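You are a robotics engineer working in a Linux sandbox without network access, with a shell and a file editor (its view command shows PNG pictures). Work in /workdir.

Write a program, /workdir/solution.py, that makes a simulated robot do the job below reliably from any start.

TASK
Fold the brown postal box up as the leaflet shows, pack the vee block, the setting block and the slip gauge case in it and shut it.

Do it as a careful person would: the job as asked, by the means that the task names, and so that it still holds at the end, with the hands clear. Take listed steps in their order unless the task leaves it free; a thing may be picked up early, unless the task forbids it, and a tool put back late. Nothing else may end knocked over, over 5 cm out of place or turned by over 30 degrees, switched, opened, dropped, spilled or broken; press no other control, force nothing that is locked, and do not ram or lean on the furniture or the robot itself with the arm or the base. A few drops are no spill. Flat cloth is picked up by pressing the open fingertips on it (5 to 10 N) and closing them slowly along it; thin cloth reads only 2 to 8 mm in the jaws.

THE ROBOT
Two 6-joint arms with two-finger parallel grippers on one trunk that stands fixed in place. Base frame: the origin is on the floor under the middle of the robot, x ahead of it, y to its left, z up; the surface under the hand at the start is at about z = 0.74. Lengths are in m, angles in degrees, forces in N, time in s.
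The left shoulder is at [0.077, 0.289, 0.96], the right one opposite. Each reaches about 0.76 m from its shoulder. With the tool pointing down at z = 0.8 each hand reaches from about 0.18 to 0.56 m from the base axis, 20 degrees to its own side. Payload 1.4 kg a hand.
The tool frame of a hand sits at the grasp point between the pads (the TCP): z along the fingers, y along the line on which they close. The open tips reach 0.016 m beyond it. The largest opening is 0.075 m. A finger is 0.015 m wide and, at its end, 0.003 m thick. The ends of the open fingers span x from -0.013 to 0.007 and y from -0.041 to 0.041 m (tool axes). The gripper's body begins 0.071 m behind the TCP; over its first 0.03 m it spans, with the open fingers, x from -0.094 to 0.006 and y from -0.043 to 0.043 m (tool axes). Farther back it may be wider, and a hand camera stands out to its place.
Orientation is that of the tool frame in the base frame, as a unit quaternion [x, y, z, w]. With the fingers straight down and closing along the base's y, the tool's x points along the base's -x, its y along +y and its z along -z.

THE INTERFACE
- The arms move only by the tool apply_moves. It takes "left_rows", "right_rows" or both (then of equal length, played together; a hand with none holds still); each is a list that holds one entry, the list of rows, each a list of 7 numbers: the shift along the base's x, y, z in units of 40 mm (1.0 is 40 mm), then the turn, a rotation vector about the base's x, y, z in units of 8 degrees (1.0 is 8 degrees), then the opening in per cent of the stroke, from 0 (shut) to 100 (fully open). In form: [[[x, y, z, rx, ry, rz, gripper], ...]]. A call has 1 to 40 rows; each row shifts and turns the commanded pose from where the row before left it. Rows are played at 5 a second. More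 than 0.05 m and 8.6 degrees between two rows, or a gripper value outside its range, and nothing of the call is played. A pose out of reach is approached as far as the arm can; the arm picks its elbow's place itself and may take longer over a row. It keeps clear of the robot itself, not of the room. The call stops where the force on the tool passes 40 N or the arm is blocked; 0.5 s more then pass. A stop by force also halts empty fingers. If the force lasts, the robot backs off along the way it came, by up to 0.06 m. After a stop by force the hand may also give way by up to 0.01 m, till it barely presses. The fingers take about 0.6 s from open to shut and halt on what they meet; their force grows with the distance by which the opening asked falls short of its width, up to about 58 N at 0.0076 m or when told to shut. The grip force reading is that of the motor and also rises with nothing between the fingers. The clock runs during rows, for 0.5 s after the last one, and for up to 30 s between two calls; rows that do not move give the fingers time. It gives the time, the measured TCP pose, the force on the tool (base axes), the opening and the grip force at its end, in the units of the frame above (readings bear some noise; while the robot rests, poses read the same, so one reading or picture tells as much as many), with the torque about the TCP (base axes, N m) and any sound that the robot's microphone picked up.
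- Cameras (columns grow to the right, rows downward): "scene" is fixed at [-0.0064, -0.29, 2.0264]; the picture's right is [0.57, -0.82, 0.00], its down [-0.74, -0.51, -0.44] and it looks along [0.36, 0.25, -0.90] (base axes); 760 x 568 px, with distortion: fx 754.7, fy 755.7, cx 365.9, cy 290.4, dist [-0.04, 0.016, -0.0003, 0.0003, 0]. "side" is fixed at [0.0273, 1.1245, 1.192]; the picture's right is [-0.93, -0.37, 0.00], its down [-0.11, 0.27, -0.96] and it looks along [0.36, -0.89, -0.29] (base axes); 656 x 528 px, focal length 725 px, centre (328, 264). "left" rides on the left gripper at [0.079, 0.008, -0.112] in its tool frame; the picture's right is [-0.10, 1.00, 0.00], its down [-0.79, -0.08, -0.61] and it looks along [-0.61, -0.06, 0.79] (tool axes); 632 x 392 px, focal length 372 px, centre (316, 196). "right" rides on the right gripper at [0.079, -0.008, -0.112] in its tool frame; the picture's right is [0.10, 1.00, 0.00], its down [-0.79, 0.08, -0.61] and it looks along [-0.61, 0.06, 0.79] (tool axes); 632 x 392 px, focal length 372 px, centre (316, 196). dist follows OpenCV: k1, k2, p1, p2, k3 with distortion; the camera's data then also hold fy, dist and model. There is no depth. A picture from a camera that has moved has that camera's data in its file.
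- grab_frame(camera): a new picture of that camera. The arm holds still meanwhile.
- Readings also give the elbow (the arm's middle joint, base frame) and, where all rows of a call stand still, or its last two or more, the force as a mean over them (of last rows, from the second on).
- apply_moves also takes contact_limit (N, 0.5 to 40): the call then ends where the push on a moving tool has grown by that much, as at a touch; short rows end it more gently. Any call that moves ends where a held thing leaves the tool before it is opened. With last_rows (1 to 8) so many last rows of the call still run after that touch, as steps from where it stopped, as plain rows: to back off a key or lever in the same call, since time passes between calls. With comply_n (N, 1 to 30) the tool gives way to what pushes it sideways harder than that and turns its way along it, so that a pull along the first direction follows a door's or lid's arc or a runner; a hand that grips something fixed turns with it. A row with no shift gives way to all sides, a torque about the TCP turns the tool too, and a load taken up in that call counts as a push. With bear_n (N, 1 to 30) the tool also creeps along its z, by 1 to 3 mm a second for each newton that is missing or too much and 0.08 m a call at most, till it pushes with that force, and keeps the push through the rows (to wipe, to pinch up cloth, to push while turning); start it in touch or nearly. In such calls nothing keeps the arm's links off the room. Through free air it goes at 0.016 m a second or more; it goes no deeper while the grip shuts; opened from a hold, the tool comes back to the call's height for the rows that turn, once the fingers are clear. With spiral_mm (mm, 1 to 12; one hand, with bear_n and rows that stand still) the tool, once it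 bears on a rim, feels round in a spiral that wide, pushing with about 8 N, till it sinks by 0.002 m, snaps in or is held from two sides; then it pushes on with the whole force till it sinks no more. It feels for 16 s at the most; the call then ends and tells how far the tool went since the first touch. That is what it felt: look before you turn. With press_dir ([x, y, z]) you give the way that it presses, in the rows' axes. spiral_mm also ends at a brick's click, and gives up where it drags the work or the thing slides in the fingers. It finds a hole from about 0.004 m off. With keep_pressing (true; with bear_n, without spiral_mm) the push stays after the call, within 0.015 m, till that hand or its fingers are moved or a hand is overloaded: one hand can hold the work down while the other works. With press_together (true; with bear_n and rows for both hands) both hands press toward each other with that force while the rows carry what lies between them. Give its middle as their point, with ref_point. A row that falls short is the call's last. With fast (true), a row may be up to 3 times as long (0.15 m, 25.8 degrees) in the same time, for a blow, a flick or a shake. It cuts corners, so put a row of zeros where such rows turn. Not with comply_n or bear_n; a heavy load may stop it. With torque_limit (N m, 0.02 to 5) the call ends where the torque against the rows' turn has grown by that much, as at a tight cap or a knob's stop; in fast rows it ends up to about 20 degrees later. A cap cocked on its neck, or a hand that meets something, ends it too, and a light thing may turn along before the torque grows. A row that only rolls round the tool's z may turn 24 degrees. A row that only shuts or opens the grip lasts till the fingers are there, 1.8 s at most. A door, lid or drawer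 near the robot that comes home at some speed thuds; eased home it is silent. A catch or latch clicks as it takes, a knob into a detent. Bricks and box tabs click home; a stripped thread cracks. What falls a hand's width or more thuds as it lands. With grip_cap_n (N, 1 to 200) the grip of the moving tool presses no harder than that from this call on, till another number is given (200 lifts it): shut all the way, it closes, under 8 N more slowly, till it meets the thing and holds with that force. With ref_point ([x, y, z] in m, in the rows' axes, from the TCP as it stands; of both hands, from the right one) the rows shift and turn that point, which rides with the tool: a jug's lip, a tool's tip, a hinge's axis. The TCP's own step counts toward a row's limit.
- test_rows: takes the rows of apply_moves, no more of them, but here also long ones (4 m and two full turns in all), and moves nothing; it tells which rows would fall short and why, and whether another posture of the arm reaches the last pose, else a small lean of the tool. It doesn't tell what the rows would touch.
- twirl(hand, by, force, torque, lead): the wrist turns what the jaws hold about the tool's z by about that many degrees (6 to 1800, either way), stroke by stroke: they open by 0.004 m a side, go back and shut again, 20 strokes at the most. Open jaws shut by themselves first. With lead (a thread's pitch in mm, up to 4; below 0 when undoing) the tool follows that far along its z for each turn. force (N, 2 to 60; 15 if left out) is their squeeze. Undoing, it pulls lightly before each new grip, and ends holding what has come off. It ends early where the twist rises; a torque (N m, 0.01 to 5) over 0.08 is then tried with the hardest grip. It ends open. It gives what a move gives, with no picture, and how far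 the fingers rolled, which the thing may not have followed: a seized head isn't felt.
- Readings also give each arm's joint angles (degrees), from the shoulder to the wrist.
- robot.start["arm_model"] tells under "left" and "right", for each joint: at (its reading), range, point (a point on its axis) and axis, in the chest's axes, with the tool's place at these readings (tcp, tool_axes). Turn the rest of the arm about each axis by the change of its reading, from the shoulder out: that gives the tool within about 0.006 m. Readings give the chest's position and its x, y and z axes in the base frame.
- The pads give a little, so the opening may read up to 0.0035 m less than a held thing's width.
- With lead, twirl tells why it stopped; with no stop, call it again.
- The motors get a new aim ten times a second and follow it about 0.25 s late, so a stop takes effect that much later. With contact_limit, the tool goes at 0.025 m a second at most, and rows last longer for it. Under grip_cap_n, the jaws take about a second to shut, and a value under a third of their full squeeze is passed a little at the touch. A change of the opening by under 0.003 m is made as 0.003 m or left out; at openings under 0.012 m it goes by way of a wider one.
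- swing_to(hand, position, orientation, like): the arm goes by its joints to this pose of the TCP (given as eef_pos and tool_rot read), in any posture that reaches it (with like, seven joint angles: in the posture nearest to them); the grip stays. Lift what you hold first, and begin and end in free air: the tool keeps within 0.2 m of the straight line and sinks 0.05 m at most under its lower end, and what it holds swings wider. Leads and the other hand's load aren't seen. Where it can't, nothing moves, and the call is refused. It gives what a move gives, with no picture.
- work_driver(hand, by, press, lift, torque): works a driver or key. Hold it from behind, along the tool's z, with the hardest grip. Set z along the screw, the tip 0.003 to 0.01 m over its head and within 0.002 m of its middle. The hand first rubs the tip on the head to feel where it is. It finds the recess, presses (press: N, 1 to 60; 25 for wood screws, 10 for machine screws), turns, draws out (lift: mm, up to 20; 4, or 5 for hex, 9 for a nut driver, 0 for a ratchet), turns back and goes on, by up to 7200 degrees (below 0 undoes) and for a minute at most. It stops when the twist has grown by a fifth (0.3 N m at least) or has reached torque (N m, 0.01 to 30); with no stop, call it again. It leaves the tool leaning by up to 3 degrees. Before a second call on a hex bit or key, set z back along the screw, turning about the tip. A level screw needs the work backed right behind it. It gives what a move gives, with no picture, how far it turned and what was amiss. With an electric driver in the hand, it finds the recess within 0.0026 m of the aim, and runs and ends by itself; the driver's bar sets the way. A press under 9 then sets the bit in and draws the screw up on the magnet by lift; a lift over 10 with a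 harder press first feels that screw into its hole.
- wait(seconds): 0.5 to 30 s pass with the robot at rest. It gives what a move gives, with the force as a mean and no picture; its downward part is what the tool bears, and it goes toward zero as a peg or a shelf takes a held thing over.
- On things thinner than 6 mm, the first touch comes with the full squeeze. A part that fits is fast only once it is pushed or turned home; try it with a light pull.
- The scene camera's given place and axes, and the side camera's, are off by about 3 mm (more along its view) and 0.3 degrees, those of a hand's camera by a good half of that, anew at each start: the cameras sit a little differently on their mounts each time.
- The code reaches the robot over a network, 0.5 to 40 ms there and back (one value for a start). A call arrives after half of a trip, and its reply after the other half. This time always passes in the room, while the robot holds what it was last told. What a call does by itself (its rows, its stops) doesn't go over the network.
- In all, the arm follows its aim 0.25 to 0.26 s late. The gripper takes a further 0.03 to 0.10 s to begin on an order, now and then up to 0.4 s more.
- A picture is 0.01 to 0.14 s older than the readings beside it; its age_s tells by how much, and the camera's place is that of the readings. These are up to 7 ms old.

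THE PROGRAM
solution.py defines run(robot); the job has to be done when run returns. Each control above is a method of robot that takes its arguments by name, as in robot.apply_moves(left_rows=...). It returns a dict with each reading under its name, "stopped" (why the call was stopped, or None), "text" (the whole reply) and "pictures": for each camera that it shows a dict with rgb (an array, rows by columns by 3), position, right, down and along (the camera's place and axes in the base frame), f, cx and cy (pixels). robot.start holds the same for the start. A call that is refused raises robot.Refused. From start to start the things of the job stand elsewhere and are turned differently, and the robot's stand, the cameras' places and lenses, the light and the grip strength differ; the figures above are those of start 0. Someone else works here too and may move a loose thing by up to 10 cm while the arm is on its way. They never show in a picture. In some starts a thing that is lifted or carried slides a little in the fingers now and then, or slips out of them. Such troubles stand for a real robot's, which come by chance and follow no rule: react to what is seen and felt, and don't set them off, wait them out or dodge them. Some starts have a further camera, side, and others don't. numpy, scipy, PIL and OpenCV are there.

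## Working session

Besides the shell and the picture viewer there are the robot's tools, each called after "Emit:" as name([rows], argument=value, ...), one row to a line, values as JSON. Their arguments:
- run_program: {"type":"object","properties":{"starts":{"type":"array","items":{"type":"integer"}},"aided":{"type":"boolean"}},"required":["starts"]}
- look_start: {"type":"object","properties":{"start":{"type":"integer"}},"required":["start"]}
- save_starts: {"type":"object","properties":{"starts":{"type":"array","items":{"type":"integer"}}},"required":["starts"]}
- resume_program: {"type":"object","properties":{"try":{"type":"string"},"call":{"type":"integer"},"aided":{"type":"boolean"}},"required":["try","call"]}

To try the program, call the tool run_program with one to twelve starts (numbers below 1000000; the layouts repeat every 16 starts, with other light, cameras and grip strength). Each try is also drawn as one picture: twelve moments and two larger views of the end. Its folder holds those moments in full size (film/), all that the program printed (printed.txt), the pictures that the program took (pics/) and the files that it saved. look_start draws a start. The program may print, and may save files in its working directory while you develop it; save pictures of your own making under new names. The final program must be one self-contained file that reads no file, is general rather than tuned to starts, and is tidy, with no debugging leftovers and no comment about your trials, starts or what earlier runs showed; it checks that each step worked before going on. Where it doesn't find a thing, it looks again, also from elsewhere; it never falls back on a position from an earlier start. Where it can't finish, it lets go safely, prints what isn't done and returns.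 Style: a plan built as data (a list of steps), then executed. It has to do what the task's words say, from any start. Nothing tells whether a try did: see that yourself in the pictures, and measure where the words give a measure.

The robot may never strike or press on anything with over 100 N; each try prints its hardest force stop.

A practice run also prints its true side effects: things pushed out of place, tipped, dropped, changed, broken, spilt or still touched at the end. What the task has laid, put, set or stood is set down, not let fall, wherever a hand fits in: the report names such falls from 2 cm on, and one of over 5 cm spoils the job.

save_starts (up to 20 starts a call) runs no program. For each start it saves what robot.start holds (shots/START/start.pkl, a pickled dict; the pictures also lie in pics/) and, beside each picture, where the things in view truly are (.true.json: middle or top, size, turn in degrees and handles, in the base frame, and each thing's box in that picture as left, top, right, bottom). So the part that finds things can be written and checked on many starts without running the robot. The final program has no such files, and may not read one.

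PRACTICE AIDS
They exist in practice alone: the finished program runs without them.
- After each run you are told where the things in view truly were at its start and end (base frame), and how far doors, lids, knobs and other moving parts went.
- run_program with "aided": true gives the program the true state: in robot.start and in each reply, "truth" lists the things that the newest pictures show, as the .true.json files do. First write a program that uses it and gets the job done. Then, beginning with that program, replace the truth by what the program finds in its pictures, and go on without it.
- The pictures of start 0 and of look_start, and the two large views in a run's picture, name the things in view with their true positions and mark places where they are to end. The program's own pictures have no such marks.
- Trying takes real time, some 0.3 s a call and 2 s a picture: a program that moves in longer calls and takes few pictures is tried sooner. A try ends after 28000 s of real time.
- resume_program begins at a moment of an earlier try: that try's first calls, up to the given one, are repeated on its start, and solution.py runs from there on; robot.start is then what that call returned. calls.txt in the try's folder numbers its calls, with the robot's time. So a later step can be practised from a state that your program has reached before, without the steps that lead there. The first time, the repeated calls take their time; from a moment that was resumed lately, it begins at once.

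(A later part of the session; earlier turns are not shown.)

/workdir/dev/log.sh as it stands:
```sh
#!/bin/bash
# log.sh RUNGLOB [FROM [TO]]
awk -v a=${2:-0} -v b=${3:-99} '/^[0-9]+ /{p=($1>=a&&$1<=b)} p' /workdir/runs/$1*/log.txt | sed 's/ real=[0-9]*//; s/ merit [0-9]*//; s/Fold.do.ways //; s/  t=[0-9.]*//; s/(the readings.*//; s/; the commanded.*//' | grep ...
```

```bash
cd /workdir && wc -l dev/*.py && cat dev/job.py
```

```text
    14 dev/brief.py
     9 dev/build.py
    28 dev/camposes.py
   187 dev/core.py
     4 dev/ed.py
    38 dev/ev.py
    28 dev/evcal.py
    30 dev/evitems.py
    10 dev/evshow.py
    14 dev/feas.py
   202 dev/finding.py
    27 dev/fuzz.py
    49 dev/ident.py
    40 dev/ident2.py
   512 dev/job.py
    14 dev/maps.py
    52 dev/mock.py
   168 dev/model.py
    18 dev/mont.py
   410 dev/motion.py
   391 dev/moves.py
    24 dev/reinspect.py
    10 dev/replay.py
    63 dev/shape.py
    12 dev/showfound.py
    13 dev/showitems.py
    15 dev/showpacked.py
    11 dev/sides.py
    47 dev/state.py
    15 dev/tab.py
    11 dev/top.py
   311 dev/vision.py
   121 dev/xp.py
  2898 total
from moves import *

SPOT = np.array([0.40, 0.07])
ELBOW_ROOM = 0.34
HANDY = (0.52, -0.12, 0.4)
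SEARCH = [(0.55, -0.2), (0.6, 0.05), (0.4, -0.3), (0.7, -0.3), (0.4, 0.1), (0.45, 0.35)]


def cheapest(cost, places, count):
    """The indices of so many cheap places, not too near each other."""
    for _ in range(count):
        i = cost.argmin()
        yield i
        cost = cost + 4 * np.exp(-np.square(places - places[i]).sum(1) / 3)
        cost[i] = np.inf


class Packer(Body):
    """Keeps track of the box and the items, and brings them where the hands can work on them."""

    def __init__(self, robot):
        super().__init__(robot)
        self.leaflet, self.places, self.ready, self.attempts = None, {}, False, Counter()

    def pose(self):
        return self.world.x[self.world.at['box']].copy()

    def loose(self):
        return [name for name in ITEMS if self.places[name][3] == 0]

    def packed(self, name):
        """Whether an item lies in its own place in the box, clear of where the wings and the flap go."""
        corners = put(relative(frame_at(*self.places[name]), self.world.box()), ITEMS[name].corners())[:, :2]
        return block_gaps(np.array(ITEMS[name].cell), 1000 * corners).max() == 0

    def gaze(self, hand, place, roll=0, distance=0.3):
        here = relative((np.eye(3), np.zeros(3)), self.world.box())
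        options = gazes(np.r_[place, TABLE_Z], distance, roll)
        choice = self.choose([(cost, [key.within(here)]) for cost, (key,) in options], hands=[hand])
        if choice.room > 0:
            self.travel(hand, options[choice.index][1][0])
        return self.view(hand)

    def survey(self):
        """Find the table, the leaflet, the blank and the items, and learn the arms' errors from views of the blank."""
        views = [self.view('scene', self.robot.start)] if self.reply is self.robot.start else []
        for hand in sorted(HANDS, key=lambda hand: -abs(self.measured(hand).tip[1])):
            self.park(hand)
        views += [self.view(camera) for camera in ('scene', *HANDS)]
        for view in views[-2:]:
            self.world.fit_mount(view)
        self.map_room(views)
        pose = find_blank(views, self.world.table)
        if pose is None:
            raise Trouble('the blank is not in sight')
        self.world.reset(self.world.at['box'], pose, [0.008, 0.008, rad(3)])
        self.world.fit(views[-3:-2])
        for hand in HANDS:
            for roll in (-50, 50, 0):
                views.append(self.gaze(hand, self.pose()[:2], roll))
                self.world.fit(views[-1:])
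            self.park(hand)
        self.map_room(views)
        self.inspect(self.state(), self.state())
        self.locate(*ITEMS)
        self.ready = True

    def map_room(self, views):
        for view in views:
            self.world.aim(view)
        self.world.table = find_table(views)
        self.bounds = outline([*self.world.table, *[foot + ELBOW_ROOM * Rz(a)[:2, 0] for foot in self.feet() for a in range(0, 360, 30)]])
        self.leaflet = find_leaflet(views, self.world.table)
        self.avoid(self.places)

    def avoid(self, names):
        """Keep the arms off the leaflet and these items."""
        self.blocks = {name: (*frame_at(*self.places[name]), ITEMS[name].bounds()) for name in names}
        if self.leaflet:
            self.blocks['leaflet'] = self.leaflet

    def spot_items(self, view):
        """Note where the view shows items, on the table or in the box, and tell which it shows."""
        def allowed(place):
            if self.leaflet:
                R, t, bounds = self.leaflet
                if block_gaps(bounds, (np.linspace([*place, TABLE_Z], [*place, 1], 12) - t) @ R).min() < 0.025:
                    return False
            return inside(self.world.table, place) > 0 or level(place)

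        def level(place):
            return CARD * (inside(HULLS[0], relative(frame_at(*place, 0), self.world.box())[1][:2]) > 0)
        if self.leaflet:
            view.hide(block_corners(*self.leaflet))
        found = find_items(view, allowed, level, self.places)
        self.places.update(found)
        return set(found)

    def locate(self, *names):
        self.park_both()
        seen = self.spot_items(self.view('scene'))
        for place in [self.places[name][:2] for name in names if name in self.places and name not in seen] + SEARCH:
            if seen >= set(names):
                break
            hand = 'left' if place[1] > 0.06 else 'right'
            self.park(other(hand))
            seen |= self.spot_items(self.gaze(hand, place, 30 * ((self.failures + 1) % 3 - 1)))
        self.avoid(self.places)
        self.park_both()
        if not seen >= set(names):
            raise Trouble(f'the {(set(names) - seen).pop()} is not in sight')

    def park_both(self):
        for hand in HANDS:
            self.park(hand)

    def box_view(self, camera):
        view = self.view(camera)
        for name, place in self.places.items():
            view.hide(put(frame_at(*place), 1.2 * ITEMS[name].corners()))
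        if self.leaflet:
            view.hide(block_corners(*self.leaflet))
        return view

    def measure(self, before, after, lost=False):
        self.park_both()
        views = [self.box_view(camera) for camera in CAMERAS]
        state = measure_box(views, self.world.table, before, after, lost)
        self.world.doubt(state, 0.003, np.where(state != before, 5, 1)[3:])
        if self.world.fit(views, 0.25 if lost else 0.08):
            return True
        self.world.doubt(after, 0.003, 5)
        return False

    def inspect(self, before, after):
        """Measure the box after work that was to take it from one state to another."""
        if self.measure(before, after):
            return
        angles = self.world.angles()
        if 20 < angles['back'] < 70 and len(self.loose()) == len(ITEMS):
            with suppress(Trouble):
                choice = self.choose(levels(angles))
                keys = levels(angles)[choice.index][1]
                self.travel(choice.hand, keys[0].within(self.world.box()))
                self.perform(choice.hand, keys)
            if self.measure(before, after):
                return
        if not self.measure(before, after, lost=True):
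            raise Trouble('the box does not look as it should')

    def sight(self, hand, item=None):
        """Look from close by, and check that the box or the item is still where it was."""
        if item is None:
            self.world.doubt(self.state(), 0.002, 2)
            if not self.world.fit([self.box_view(hand)], 0.12 + 0.05 * self.failures):
                raise Trouble('the box has been moved')
            return
        was, period = self.places[item], ITEMS[item].period()
        if item not in self.spot_items(self.view(hand)):
            raise Trouble(f'the {item} is gone from its place')
        now = self.places[item]
        now[2] -= period * round((now[2] - was[2]) / period)
        if math.dist(now[:2], was[:2]) > (0.035 if self.failures else 0.02) or abs(now[2] - was[2]) > rad(12):
            raise Trouble(f'the {item} has been moved')

    def work(self, ways, choice, item=None, outcome=None):
        """Hold the box if the choice asks for it, look, and do the thing; `ways` gives the options for the state as known."""
        if choice.room <= 0:
            raise Trouble('the hands have no room')
        hand, idle = choice.hand, other(choice.hand)
        if choice.hold:
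            self.travel(idle, choice.hold[0].within(self.world.box()))
            self.perform(idle, choice.hold[1:])
        self.travel(hand, ways()[choice.index][1][0].within(self.world.box()))
        self.sight(hand, item)
        self.perform(hand, ways()[choice.index][1])
        if outcome is not None:
            self.world.x[:len(outcome)] = outcome
        self.park(hand)
        self.perform(idle, choice.hold[-2::-1])
        self.park(idle)

    def let_go(self):
        """Put back what is held, and take both hands clear."""
        for hand in [hand for hand in (self.mover, other(self.mover)) if self.arms[hand].key is not LOOKOUTS[hand]]:
            if self.laden and self.arms[hand].opening > 0.03:
                here, taken = self.measured(hand), self.laden
                with suppress(Trouble):
                    self.follow(hand, [taken._replace(tip=np.r_[key.tip[:2], taken.tip[2] + 0.055], R=key.R) for key in (here, taken)])
                with suppress(Trouble):
                    q = self.joints(hand, [self.measured(hand).but(shift=-depth * UP) for depth in range(0, 70, 4)])[0]
                    self.play(hand, [(angles, 0) for angles in q], contact_limit=8)
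            self.laden = None
            with suppress(Trouble):
                here = self.measured(hand).but(min(1000 * self.arms[hand].opening + 14, 75), pause=3)
                self.follow(hand, [here, here.but(back=30, shift=25 * UP)])
            with suppress(Trouble):
                self.park(hand)
        self.park_both()

    def state(self, pose=None, **creases):
        angles = {**self.world.angles(), **creases}
        return np.r_[self.pose() if pose is None else pose, rad([angles[name] for name in CREASES])]

    def strain(self, poses):
        """How badly places suit the box: by overhang, and by nearness to the chest, the items and the leaflet."""
        def at(points):
            turned = (points[:, 0] + 1j * points[:, 1]) * np.exp(1j * poses[:, 2:])
            return np.stack([turned.real + poses[:, :1], turned.imag + poses[:, 1:2], points[:, 2] + 0 * turned.real], -1)
        corners = at(np.vstack(slabs((0, 0, 0), self.world.angles())))
        base, ears = (inside(self.world.table, at(SLABS[0] * scale)[..., :2]).min(1) for scale in (1, [1.3, 1.7, 1]))
        cost = 30 * ramp(base, 0.015, -0.07) + 6 * ramp(ears, 0.025, -0.06) + 20 * ramp(block_gaps(CHEST, corners).min(1), 0.005, 0)
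        placed = fold(self.world.angles())
        edges = at(np.array([put(placed[NAMES[i]], point) for i, point in zip(EDGE_PANEL[::4], EDGE_POINT[::4])]) + TABLE_Z * UP)
        for name in self.loose():
            cost += 3 * ramp(np.linalg.norm(edges[..., :2] - self.places[name][:2], axis=-1).min(1), 0.085, 0.06)
        if self.leaflet:
            R, t, bounds = self.leaflet
            gap = block_gaps(bounds, (edges - t) @ R).min(1)
            cost += 3 * ramp(gap, 0.06, 0.025) + 30 * ramp(gap, 0.025, 0)
        return cost

    def station(self, yaws, judge, heeded=ITEMS):
        """Bring the box where `judge` finds the hands room, turned near one of these yaws. Returns the choice there."""
        for moves in range(5):
            now, angles = self.pose(), self.world.angles()
            handles = [name for name in ('side-', 'side+') if angles[name] > 40] or [
                name for name in CREASES if 'ear' in name and angles[name] > 45]
            turn = min((rad(yaw) - wrap(now[2] - rad(45)) - rad(45) for yaw in yaws), key=abs) if handles else 0
            far = abs(turn) > rad(95)
            goal = now[2] + (turn / 2 if far else turn)
            poses = np.vstack([now, list(product(SPOT[0] + np.arange(-4, 9, 2) / 100, SPOT[1] + np.arange(-14, 13, 2) / 100,
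                                                 goal + rad(np.arange(-32, 33, 8) if handles else [0])))])
            scale = np.array([0.02, 0.04, rad(7)])
            cost = np.abs((poses - [*SPOT, goal]) / scale).sum(1) + np.maximum(self.strain(poses), self.strain((poses + now) / 2))
            cost[0] += 99 if far else -3 - 3 * moves
            tried = []
            for i in cheapest(cost, poses / scale, 10):
                self.avoid(heeded if i == 0 else ())
                choice = judge(frame_at(*poses[i]))
                worth = choice.merit + (0 if i else 3 + 5 * moves)
                tried.append((worth - cost[i] / 2, i, choice))
                if far or worth >= 100:
                    break
            _, i, choice = max(tried)
            self.avoid(self.places)
            if i == 0:
                return choice
            self.move_box(poses[i], handles)
        raise Trouble('the box finds no place to be worked on')

    def move_box(self, goal, handles):
        """Slide the box to a goal, or as far towards it as a hand can."""
        def by_grip(goal):
            return slides(self.world.angles(), handles, self.pose(), goal)

        def by_touch(goal):
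            return draws(1000 * relative(frame_at(*goal), self.world.box())[1])
        now = self.pose()
        self.clear(np.linspace(now, goal, 12))
        self.avoid(self.loose())
        load = {name: relative(frame_at(*place), self.world.box()) for name, place in self.places.items() if place[3]}
        for how, goal in [(by_grip, goal), (by_grip, (now + goal) / 2)] * bool(handles) + [(by_touch, np.r_[goal[:2], now[2]])] * (not load):
            choice = self.choose(how(goal))
            if choice.room > 0:
                break
        before, after = self.state(), self.state(goal)
        self.work(partial(how, goal), choice, outcome=after)
        for name, (R, t) in load.items():
            self.places[name] = np.r_[put(self.world.box(), t)[:2], goal[2] + unspin(R)[2], CARD]
        self.avoid(self.places)
        self.inspect(before, after)

    def distances(self, sweep, points, names=NAMES):
        """How far points on the table are from the box at any of these places."""
        placed = fold({**self.world.angles(), **ajar(0)})
        points = np.insert(points, 2, TABLE_Z, -1)
        return np.min([panel_gaps(placed, (points - t) @ R, names) for R, t in (frame_at(*pose) for pose in sweep)], axis=0)

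    def clear(self, sweep):
        """Set aside the items that the box would come near."""
        later = [(*SPOT, yaw) for yaw in rad(np.arange(-60, 31, 15))]

        def gap(name, poses):
            return self.distances(poses, block_corners(*self.blocks[name])[:, :2]).min()
        for moved in range(8):
            self.locate(*self.loose())
            near = [name for name in self.loose() if gap(name, sweep[2:]) < min(0.03 - 0.003 * moved, gap(name, sweep[:1]))]
            if not near:
                return
            try:
                self.set_aside(min(near, key=lambda name: self.places[name][1]), sweep, later, 9)
            except Trouble:
                self.let_go()
        raise Trouble('the items stay in the way')

    def burdens(self, name, points, sweep, later, need):
        """How badly places suit an item, and at what height it has to be carried to each."""
        start = self.places[name][:2]
        others = np.array([place[:2] for key, place in self.places.items() if key != name])
        between = np.linspace(start + 0 * points, points, 9)[1:]
        passing = np.linalg.norm(between[..., None, :] - others, axis=-1).min(-1)
        crossing, by_lid = (self.distances([self.pose()], between, names).min(0) for names in (NAMES, ['back', 'lid']))
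        way, edge = np.linalg.norm(points - start, axis=1), inside(self.world.table, points)
        left, right = cdist(self.feet(), points)
        reach = right - 0.3 * np.maximum(right - left, 0)
        cost = (need * ramp(reach, 0.49, 0.78) + 99 * ramp(reach, 0.66, 0.8) + 6 * ramp(edge, 0.075, 0.04) + 99 * (edge < 0.045)
                + 45 * ramp(self.distances(sweep, points), 0.09, 0) + 12 * ramp(self.distances(later, points), 0.1, 0)
                + 30 * ramp(passing[-1], 0.1, 0.04) + 4 * ramp(passing.min(0), 0.08, 0.05) + 10 * ramp(crossing, 0.03, 0)
                + 99 * ramp(by_lid, 0.045, 0.02) * (self.world.angles()['back'] > 7) + way / 0.08 + 2 * self.failures * ramp(way, 0.06, 0))
        if self.leaflet:
            R, t, bounds = self.leaflet
            above = np.concatenate([np.insert(between, 2, TABLE_Z + height, -1) for height in (0, 0.12)])
            cost += 40 * ramp(block_gaps(bounds, (above - t) @ R).min(0), 0.1, 0.02)
        return cost, np.select([crossing < 0.03, passing.min(0) < 0.078], [48, 33], 8)

    def shifts(self, name, *wishes):
        """Better places for an item, the best first, each with the ways to carry it there, or else to push it."""
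        def local(pose):
            return relative(frame_at(*pose), self.world.box())

        def by_grip(goal, rise):
            return hands_over(ITEMS[name], local(self.places[name]), local(goal), rise, (0, -18, 18))

        def by_push(turn, stroke, foot):
            return nudges(ITEMS[name], local(self.places[name]), turn, stroke, deg(bearing(place[:2] - foot) - place[2]))
        place, grid = self.places[name], GROUND[::4, 60::4].reshape(-1, 3)[:, :2]
        feet = sorted(self.feet(), key=partial(math.dist, place[:2] - [0, 0.1]))
        for foot in feet:
            points = grid[np.abs(np.linalg.norm(grid - foot, axis=1) - 0.47) < 0.18]
            cost, rise = self.burdens(name, points, *wishes)
            for i, towards in product(cheapest(cost, points / 0.03, 8), (self.feet()[1], foot)):
                if cost[i] < 99:
                    yield points[i], partial(by_grip, (*points[i], bearing(points[i] - towards)), rise[i])
        turns, strokes = np.array([(0, 0), *product(range(0, 360, 15), (35, 70, 110))]).T
        points = place[:2] + np.c_[np.cos(place[2] + rad(turns)), np.sin(place[2] + rad(turns))] * strokes[:, None] / 1000
        cost, rise = self.burdens(name, points, *wishes)
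        gain = (cost[0] - cost) * (1 - 0.5 * np.abs(np.sin(rad(2 * turns)))) * (rise < 40)
        for i, foot in product(np.argsort(-gain)[:np.sum(gain > 0)], feet):
            if cdist([points[i], place[:2] - 0.035 * unit(points[i] - place[:2])], [foot]).max() < 0.75:
                yield points[i], partial(by_push, turns[i], strokes[i], foot)

    def set_aside(self, name, sweep, later, need):
        """Get an item clear of the box's sweeps and of the other items, and within easy reach as far as there is need."""
        self.avoid(set(self.places) - {name})
        for goal, ways in self.shifts(name, sweep, later, need):
            choice = self.choose(ways(), touch=())
            if choice.room >= 2:
                self.work(ways, choice, name)
                self.places[name][:2] = goal
                return
        raise Trouble(f'the {name} is out of reach')


class Survey(NamedTuple):
    what: str
    leaves: dict = {}
    relies: tuple = ()
    tries: int = 3

    def done(self, packer):
        return packer.ready

    def do(self, packer):
        packer.survey()


class Fold(NamedTuple):
    """Work on creases: how, with the box turned how, held where, the angles that it leaves, and those that it must."""
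    what: str
    ways: Callable
    yaws: tuple
    pin: Callable
    leaves: dict
    needs: Callable
    lying: dict = {}
    relies: tuple = ()
    tries: int = 8

    def done(self, packer):
        return self.needs(packer.world.angles())

    def do(self, packer):
        def ways():
            return self.ways(packer.world.angles())
        holds = self.pin and self.pin()
        choice = packer.station(self.yaws, lambda frame: packer.choose(ways(), holds, frame=frame, angles=self.lying))
        before, after = packer.state(), packer.state(**self.leaves)
        packer.work(ways, choice, outcome=after)
        packer.inspect(before, after)


class Lock(Fold):
    def done(self, packer):
        return packer.attempts[self.what] >= (1 if packer.heard.count('click') >= 2 else 4) and super().done(packer)


class Pack(NamedTuple):
    what: str
    name: str
    yaws: tuple
    leaves: dict = {}
    relies: tuple = ()
    tries: int = 14

    def done(self, packer):
        return packer.packed(self.name)

    def do(self, packer):
        def ways():
            return packs(ITEMS[self.name], relative(frame_at(*packer.places[self.name]), packer.world.box()))

        def judge(frame):
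            return min(packer.choose(options, frame=frame, angles=ajar(0), touch=touch) for options, touch in (
                (shuts(packer.world.angles()), NAMES), (packs(ITEMS['slip gauge case'], relative(frame_at(*HANDY), frame)), ())))
        if len(packer.loose()) == len(ITEMS) and not packer.failures:
            packer.station(self.yaws, judge, ())
        packer.locate(self.name)
        for heeded in (ITEMS, packer.loose()):
            packer.avoid(set(heeded) - {self.name})
            choice = packer.choose(ways(), touch=() if self.name in packer.loose() else NAMES)
            if choice.room >= 3:
                break
        else:
            return packer.set_aside(self.name, [packer.pose()], [packer.pose()], 45)
        packer.work(ways, choice, self.name)
        packer.places[self.name] = np.r_[put(packer.world.box(), ITEMS[self.name].slot())[:2], packer.pose()[2], CARD]
        packer.inspect(packer.state(), packer.state())
        packer.locate(self.name)


def side_steps(ear):
    side, (u, v) = PANELS[ear][0], np.sign(HINGES[ear][0][:2])
    ears = [name for name in CREASES if PANELS[name][0] == side]
    yaws = (-55, 125)
    return [
        Fold(f'lift the {ear}', partial(lifts, ear), yaws,
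             partial(pins, u * np.r_[30, 60, 100], -v * np.r_[20, 55, 95], (97 * u, -50 * v), 20),
             {ear: 66}, lambda a: a[ear] > 45 or a[side] > 35),
        Fold(f'haul the {side} up', partial(hauls, ear), yaws, partial(pins, (0, -40 * u), (-50, 0, 50), (-40 * u, 60 * v), 22),
             {ear: -7, side: 53}, lambda a: a[side] > 35 and a[ear] < 15),
        Fold(f'fold the {side} over', partial(rakes, side, 38, 44, 145), yaws, None, {side: 72}, lambda a: a[side] > 62),
        Fold(f'crease the {side}', partial(rakes, side, 38, 58, 175), yaws, None,
             {side: 89, **dict.fromkeys(ears, -25)}, lambda a: a[side] > 84)]


def ear_step(ear, yaw):
    u, v = np.sign(HINGES[ear][0][:2])
    return Fold(f'turn the {ear} in', partial(crimps, ear), (yaw,), partial(pins, -u * np.r_[0, 25, 50], -v * np.r_[35, 10, -15], (0, 0), 12),
                {ear: 87}, lambda a: a[ear] > 79)


PIN_BACK = partial(pins, (-20, 0, 20), (15, 30, 45), (0, 25), 16)
PIN_FRONT = partial(pins, (-30, 0, 30), (-35, -10), (0, -10), 14)
EARS = [ear_step('back ear-', -24), ear_step('back ear+', -24), ear_step('front ear-', 24), ear_step('front ear+', 24)]
FRONT = [
    Fold('bend the front up', partial(rocks, 'front', 50), (15,), None, {'front': 15}, lambda a: a['front'] > 7),
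    Fold('raise the front', raises, (15,), PIN_BACK, wall(47, 3, 0), lambda a: a['front'] > 30),
    Fold('bend its top over', bends, (15,), PIN_BACK, wall(50, 54, 24), lambda a: a['top'] + a['inner'] > 52, wall(90, 90, 90)),
    Fold('roll the inner wall over', tucks, (15,), partial(pins, (-20, 0, 20), (40, 60, 88), (0, 25), 16), TRAY,
         lambda a: a['front'] > 80, TRAY, EARS)]
LID = [
    *[Fold(f'turn the {wing} in', partial(rolls, wing), (20,), PIN_FRONT, {wing: 68}, lambda a, wing=wing: a[wing] > 45, ajar(0))
      for wing in ('wing-', 'wing+')],
    Fold('turn the flap in', partial(rolls, 'flap'), (15,), None, {'flap': 70, 'back': 10, 'lid': 19}, lambda a: a['flap'] > 48, ajar(0)),
    *[Fold(f'crease the {wing}', partial(rakes, wing, 30, 43, 175), (15,), None, {wing: 94}, lambda a, wing=wing: a[wing] > 86, ajar(0))
      for wing in ('wing-', 'wing+')]]
PLAN = [
    Survey('find the blank and the items'),
    *side_steps('back ear-'),
    *side_steps('front ear+'),
    *EARS,
    *FRONT,
    Lock('press its tabs home', presses, (15,), None, TRAY, lambda a: a['front'] > 80, relies=FRONT),
    Fold('bend the back up', partial(rocks, 'back', 60), (15,), None, {'back': 20}, lambda a: a['back'] > 7),
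    Fold('raise the back and the lid', hoists, (18,), PIN_FRONT, ajar(47), lambda a: a['back'] + a['lid'] > 30),
    *LID,
    *[Pack(f'pack the {name}', name, (-14,)) for name in ITEMS],
    Fold('shut the lid', shuts, (-14,), None, {'back': 88, 'lid': 93, 'flap': 85},
         lambda a: a['back'] > 80 and a['back'] + a['lid'] > 175, ajar(0), LID),
]


def attempt(packer, step):
    troubles = Trouble, packer.robot.Refused
    packer.failures = packer.attempts[step.what]
    packer.attempts[step.what] += 1
    try:
        step.do(packer)
    except troubles as trouble:
        print(f'{step.what}: {trouble}')
        with suppress(*troubles):
            packer.let_go()
            if packer.ready:
                packer.inspect(packer.state(), packer.state(**step.leaves))


def execute(packer, plan):
    """Do each step until it is seen to be done; before a new try, mend what it relies on. Returns the steps that are left."""
    for i, step in enumerate(plan):
        while not step.done(packer):
            if packer.attempts[step.what] >= step.tries:
                return plan[i:]
            if packer.attempts[step.what]:
                execute(packer, step.relies)
            attempt(packer, step)
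    return []


def run(robot):
    for step in execute(Packer(robot), PLAN):
        print('not done:', step.what)
```

```bash
cd /workdir && dev/log.sh 148_start29 13 15 | cut -c1-260 | head -80
```

```text
13 bend the front up call=242
  right room 34 (box) #12 (403,69,24)
    => i90 box(0,0,0) fr=20 peak 6
14 raise the front call=250
  right room 16 (joints 18) #46 (404,70,24)
    => i94 box(0,-1,-0) fr=45 peak 25
15 bend its top over call=264
  right room 14 (joints 33) #4 (404,69,24)
    => i98 box(0,-1,0) s-=84 fr=53 tp=35 in=12 peak 21
15 bend its top over call=279
  right room 13 (joints 33) #4 (405,69,24)
    => i102 box(0,0,-0) fr=46 peak 22 | err tp-6
15 bend its top over call=293
  right room 13 (joints 33) #4 (405,68,24)
    => i106 box(0,0,0) peak 21 | err tp-10 in+11
15 bend its top over call=307
  right room 15 (box 46) #0 (405,68,24)
    sight v109 corr (-3,-3,0)
    => i110 box(0,0,-0) peak 22 | err in-7
15 bend its top over call=322
  right room 13 (joints 33) #4 (404,68,24)
    => i114 box(0,0,0) fr=45 peak 21 | err tp-7 in+7
15 bend its top over call=337
  right room 13 (joints 33) #4 (404,67,24)
    sight v117 corr (-1,-3,1)
    => i118 box(0,0,0) peak 21
15 bend its top over call=352
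  right room 19 (joints 33) #4 (404,67,24)
    => i122 box(0,0,-0) peak 21 | err tp-9 in+10
15 bend its top over call=367
  right room 19 (joints 33) #4 (405,68,24)
    => i126 box(1,-1,0) peak 22
LEFT ['bend its top over'] t=911
```

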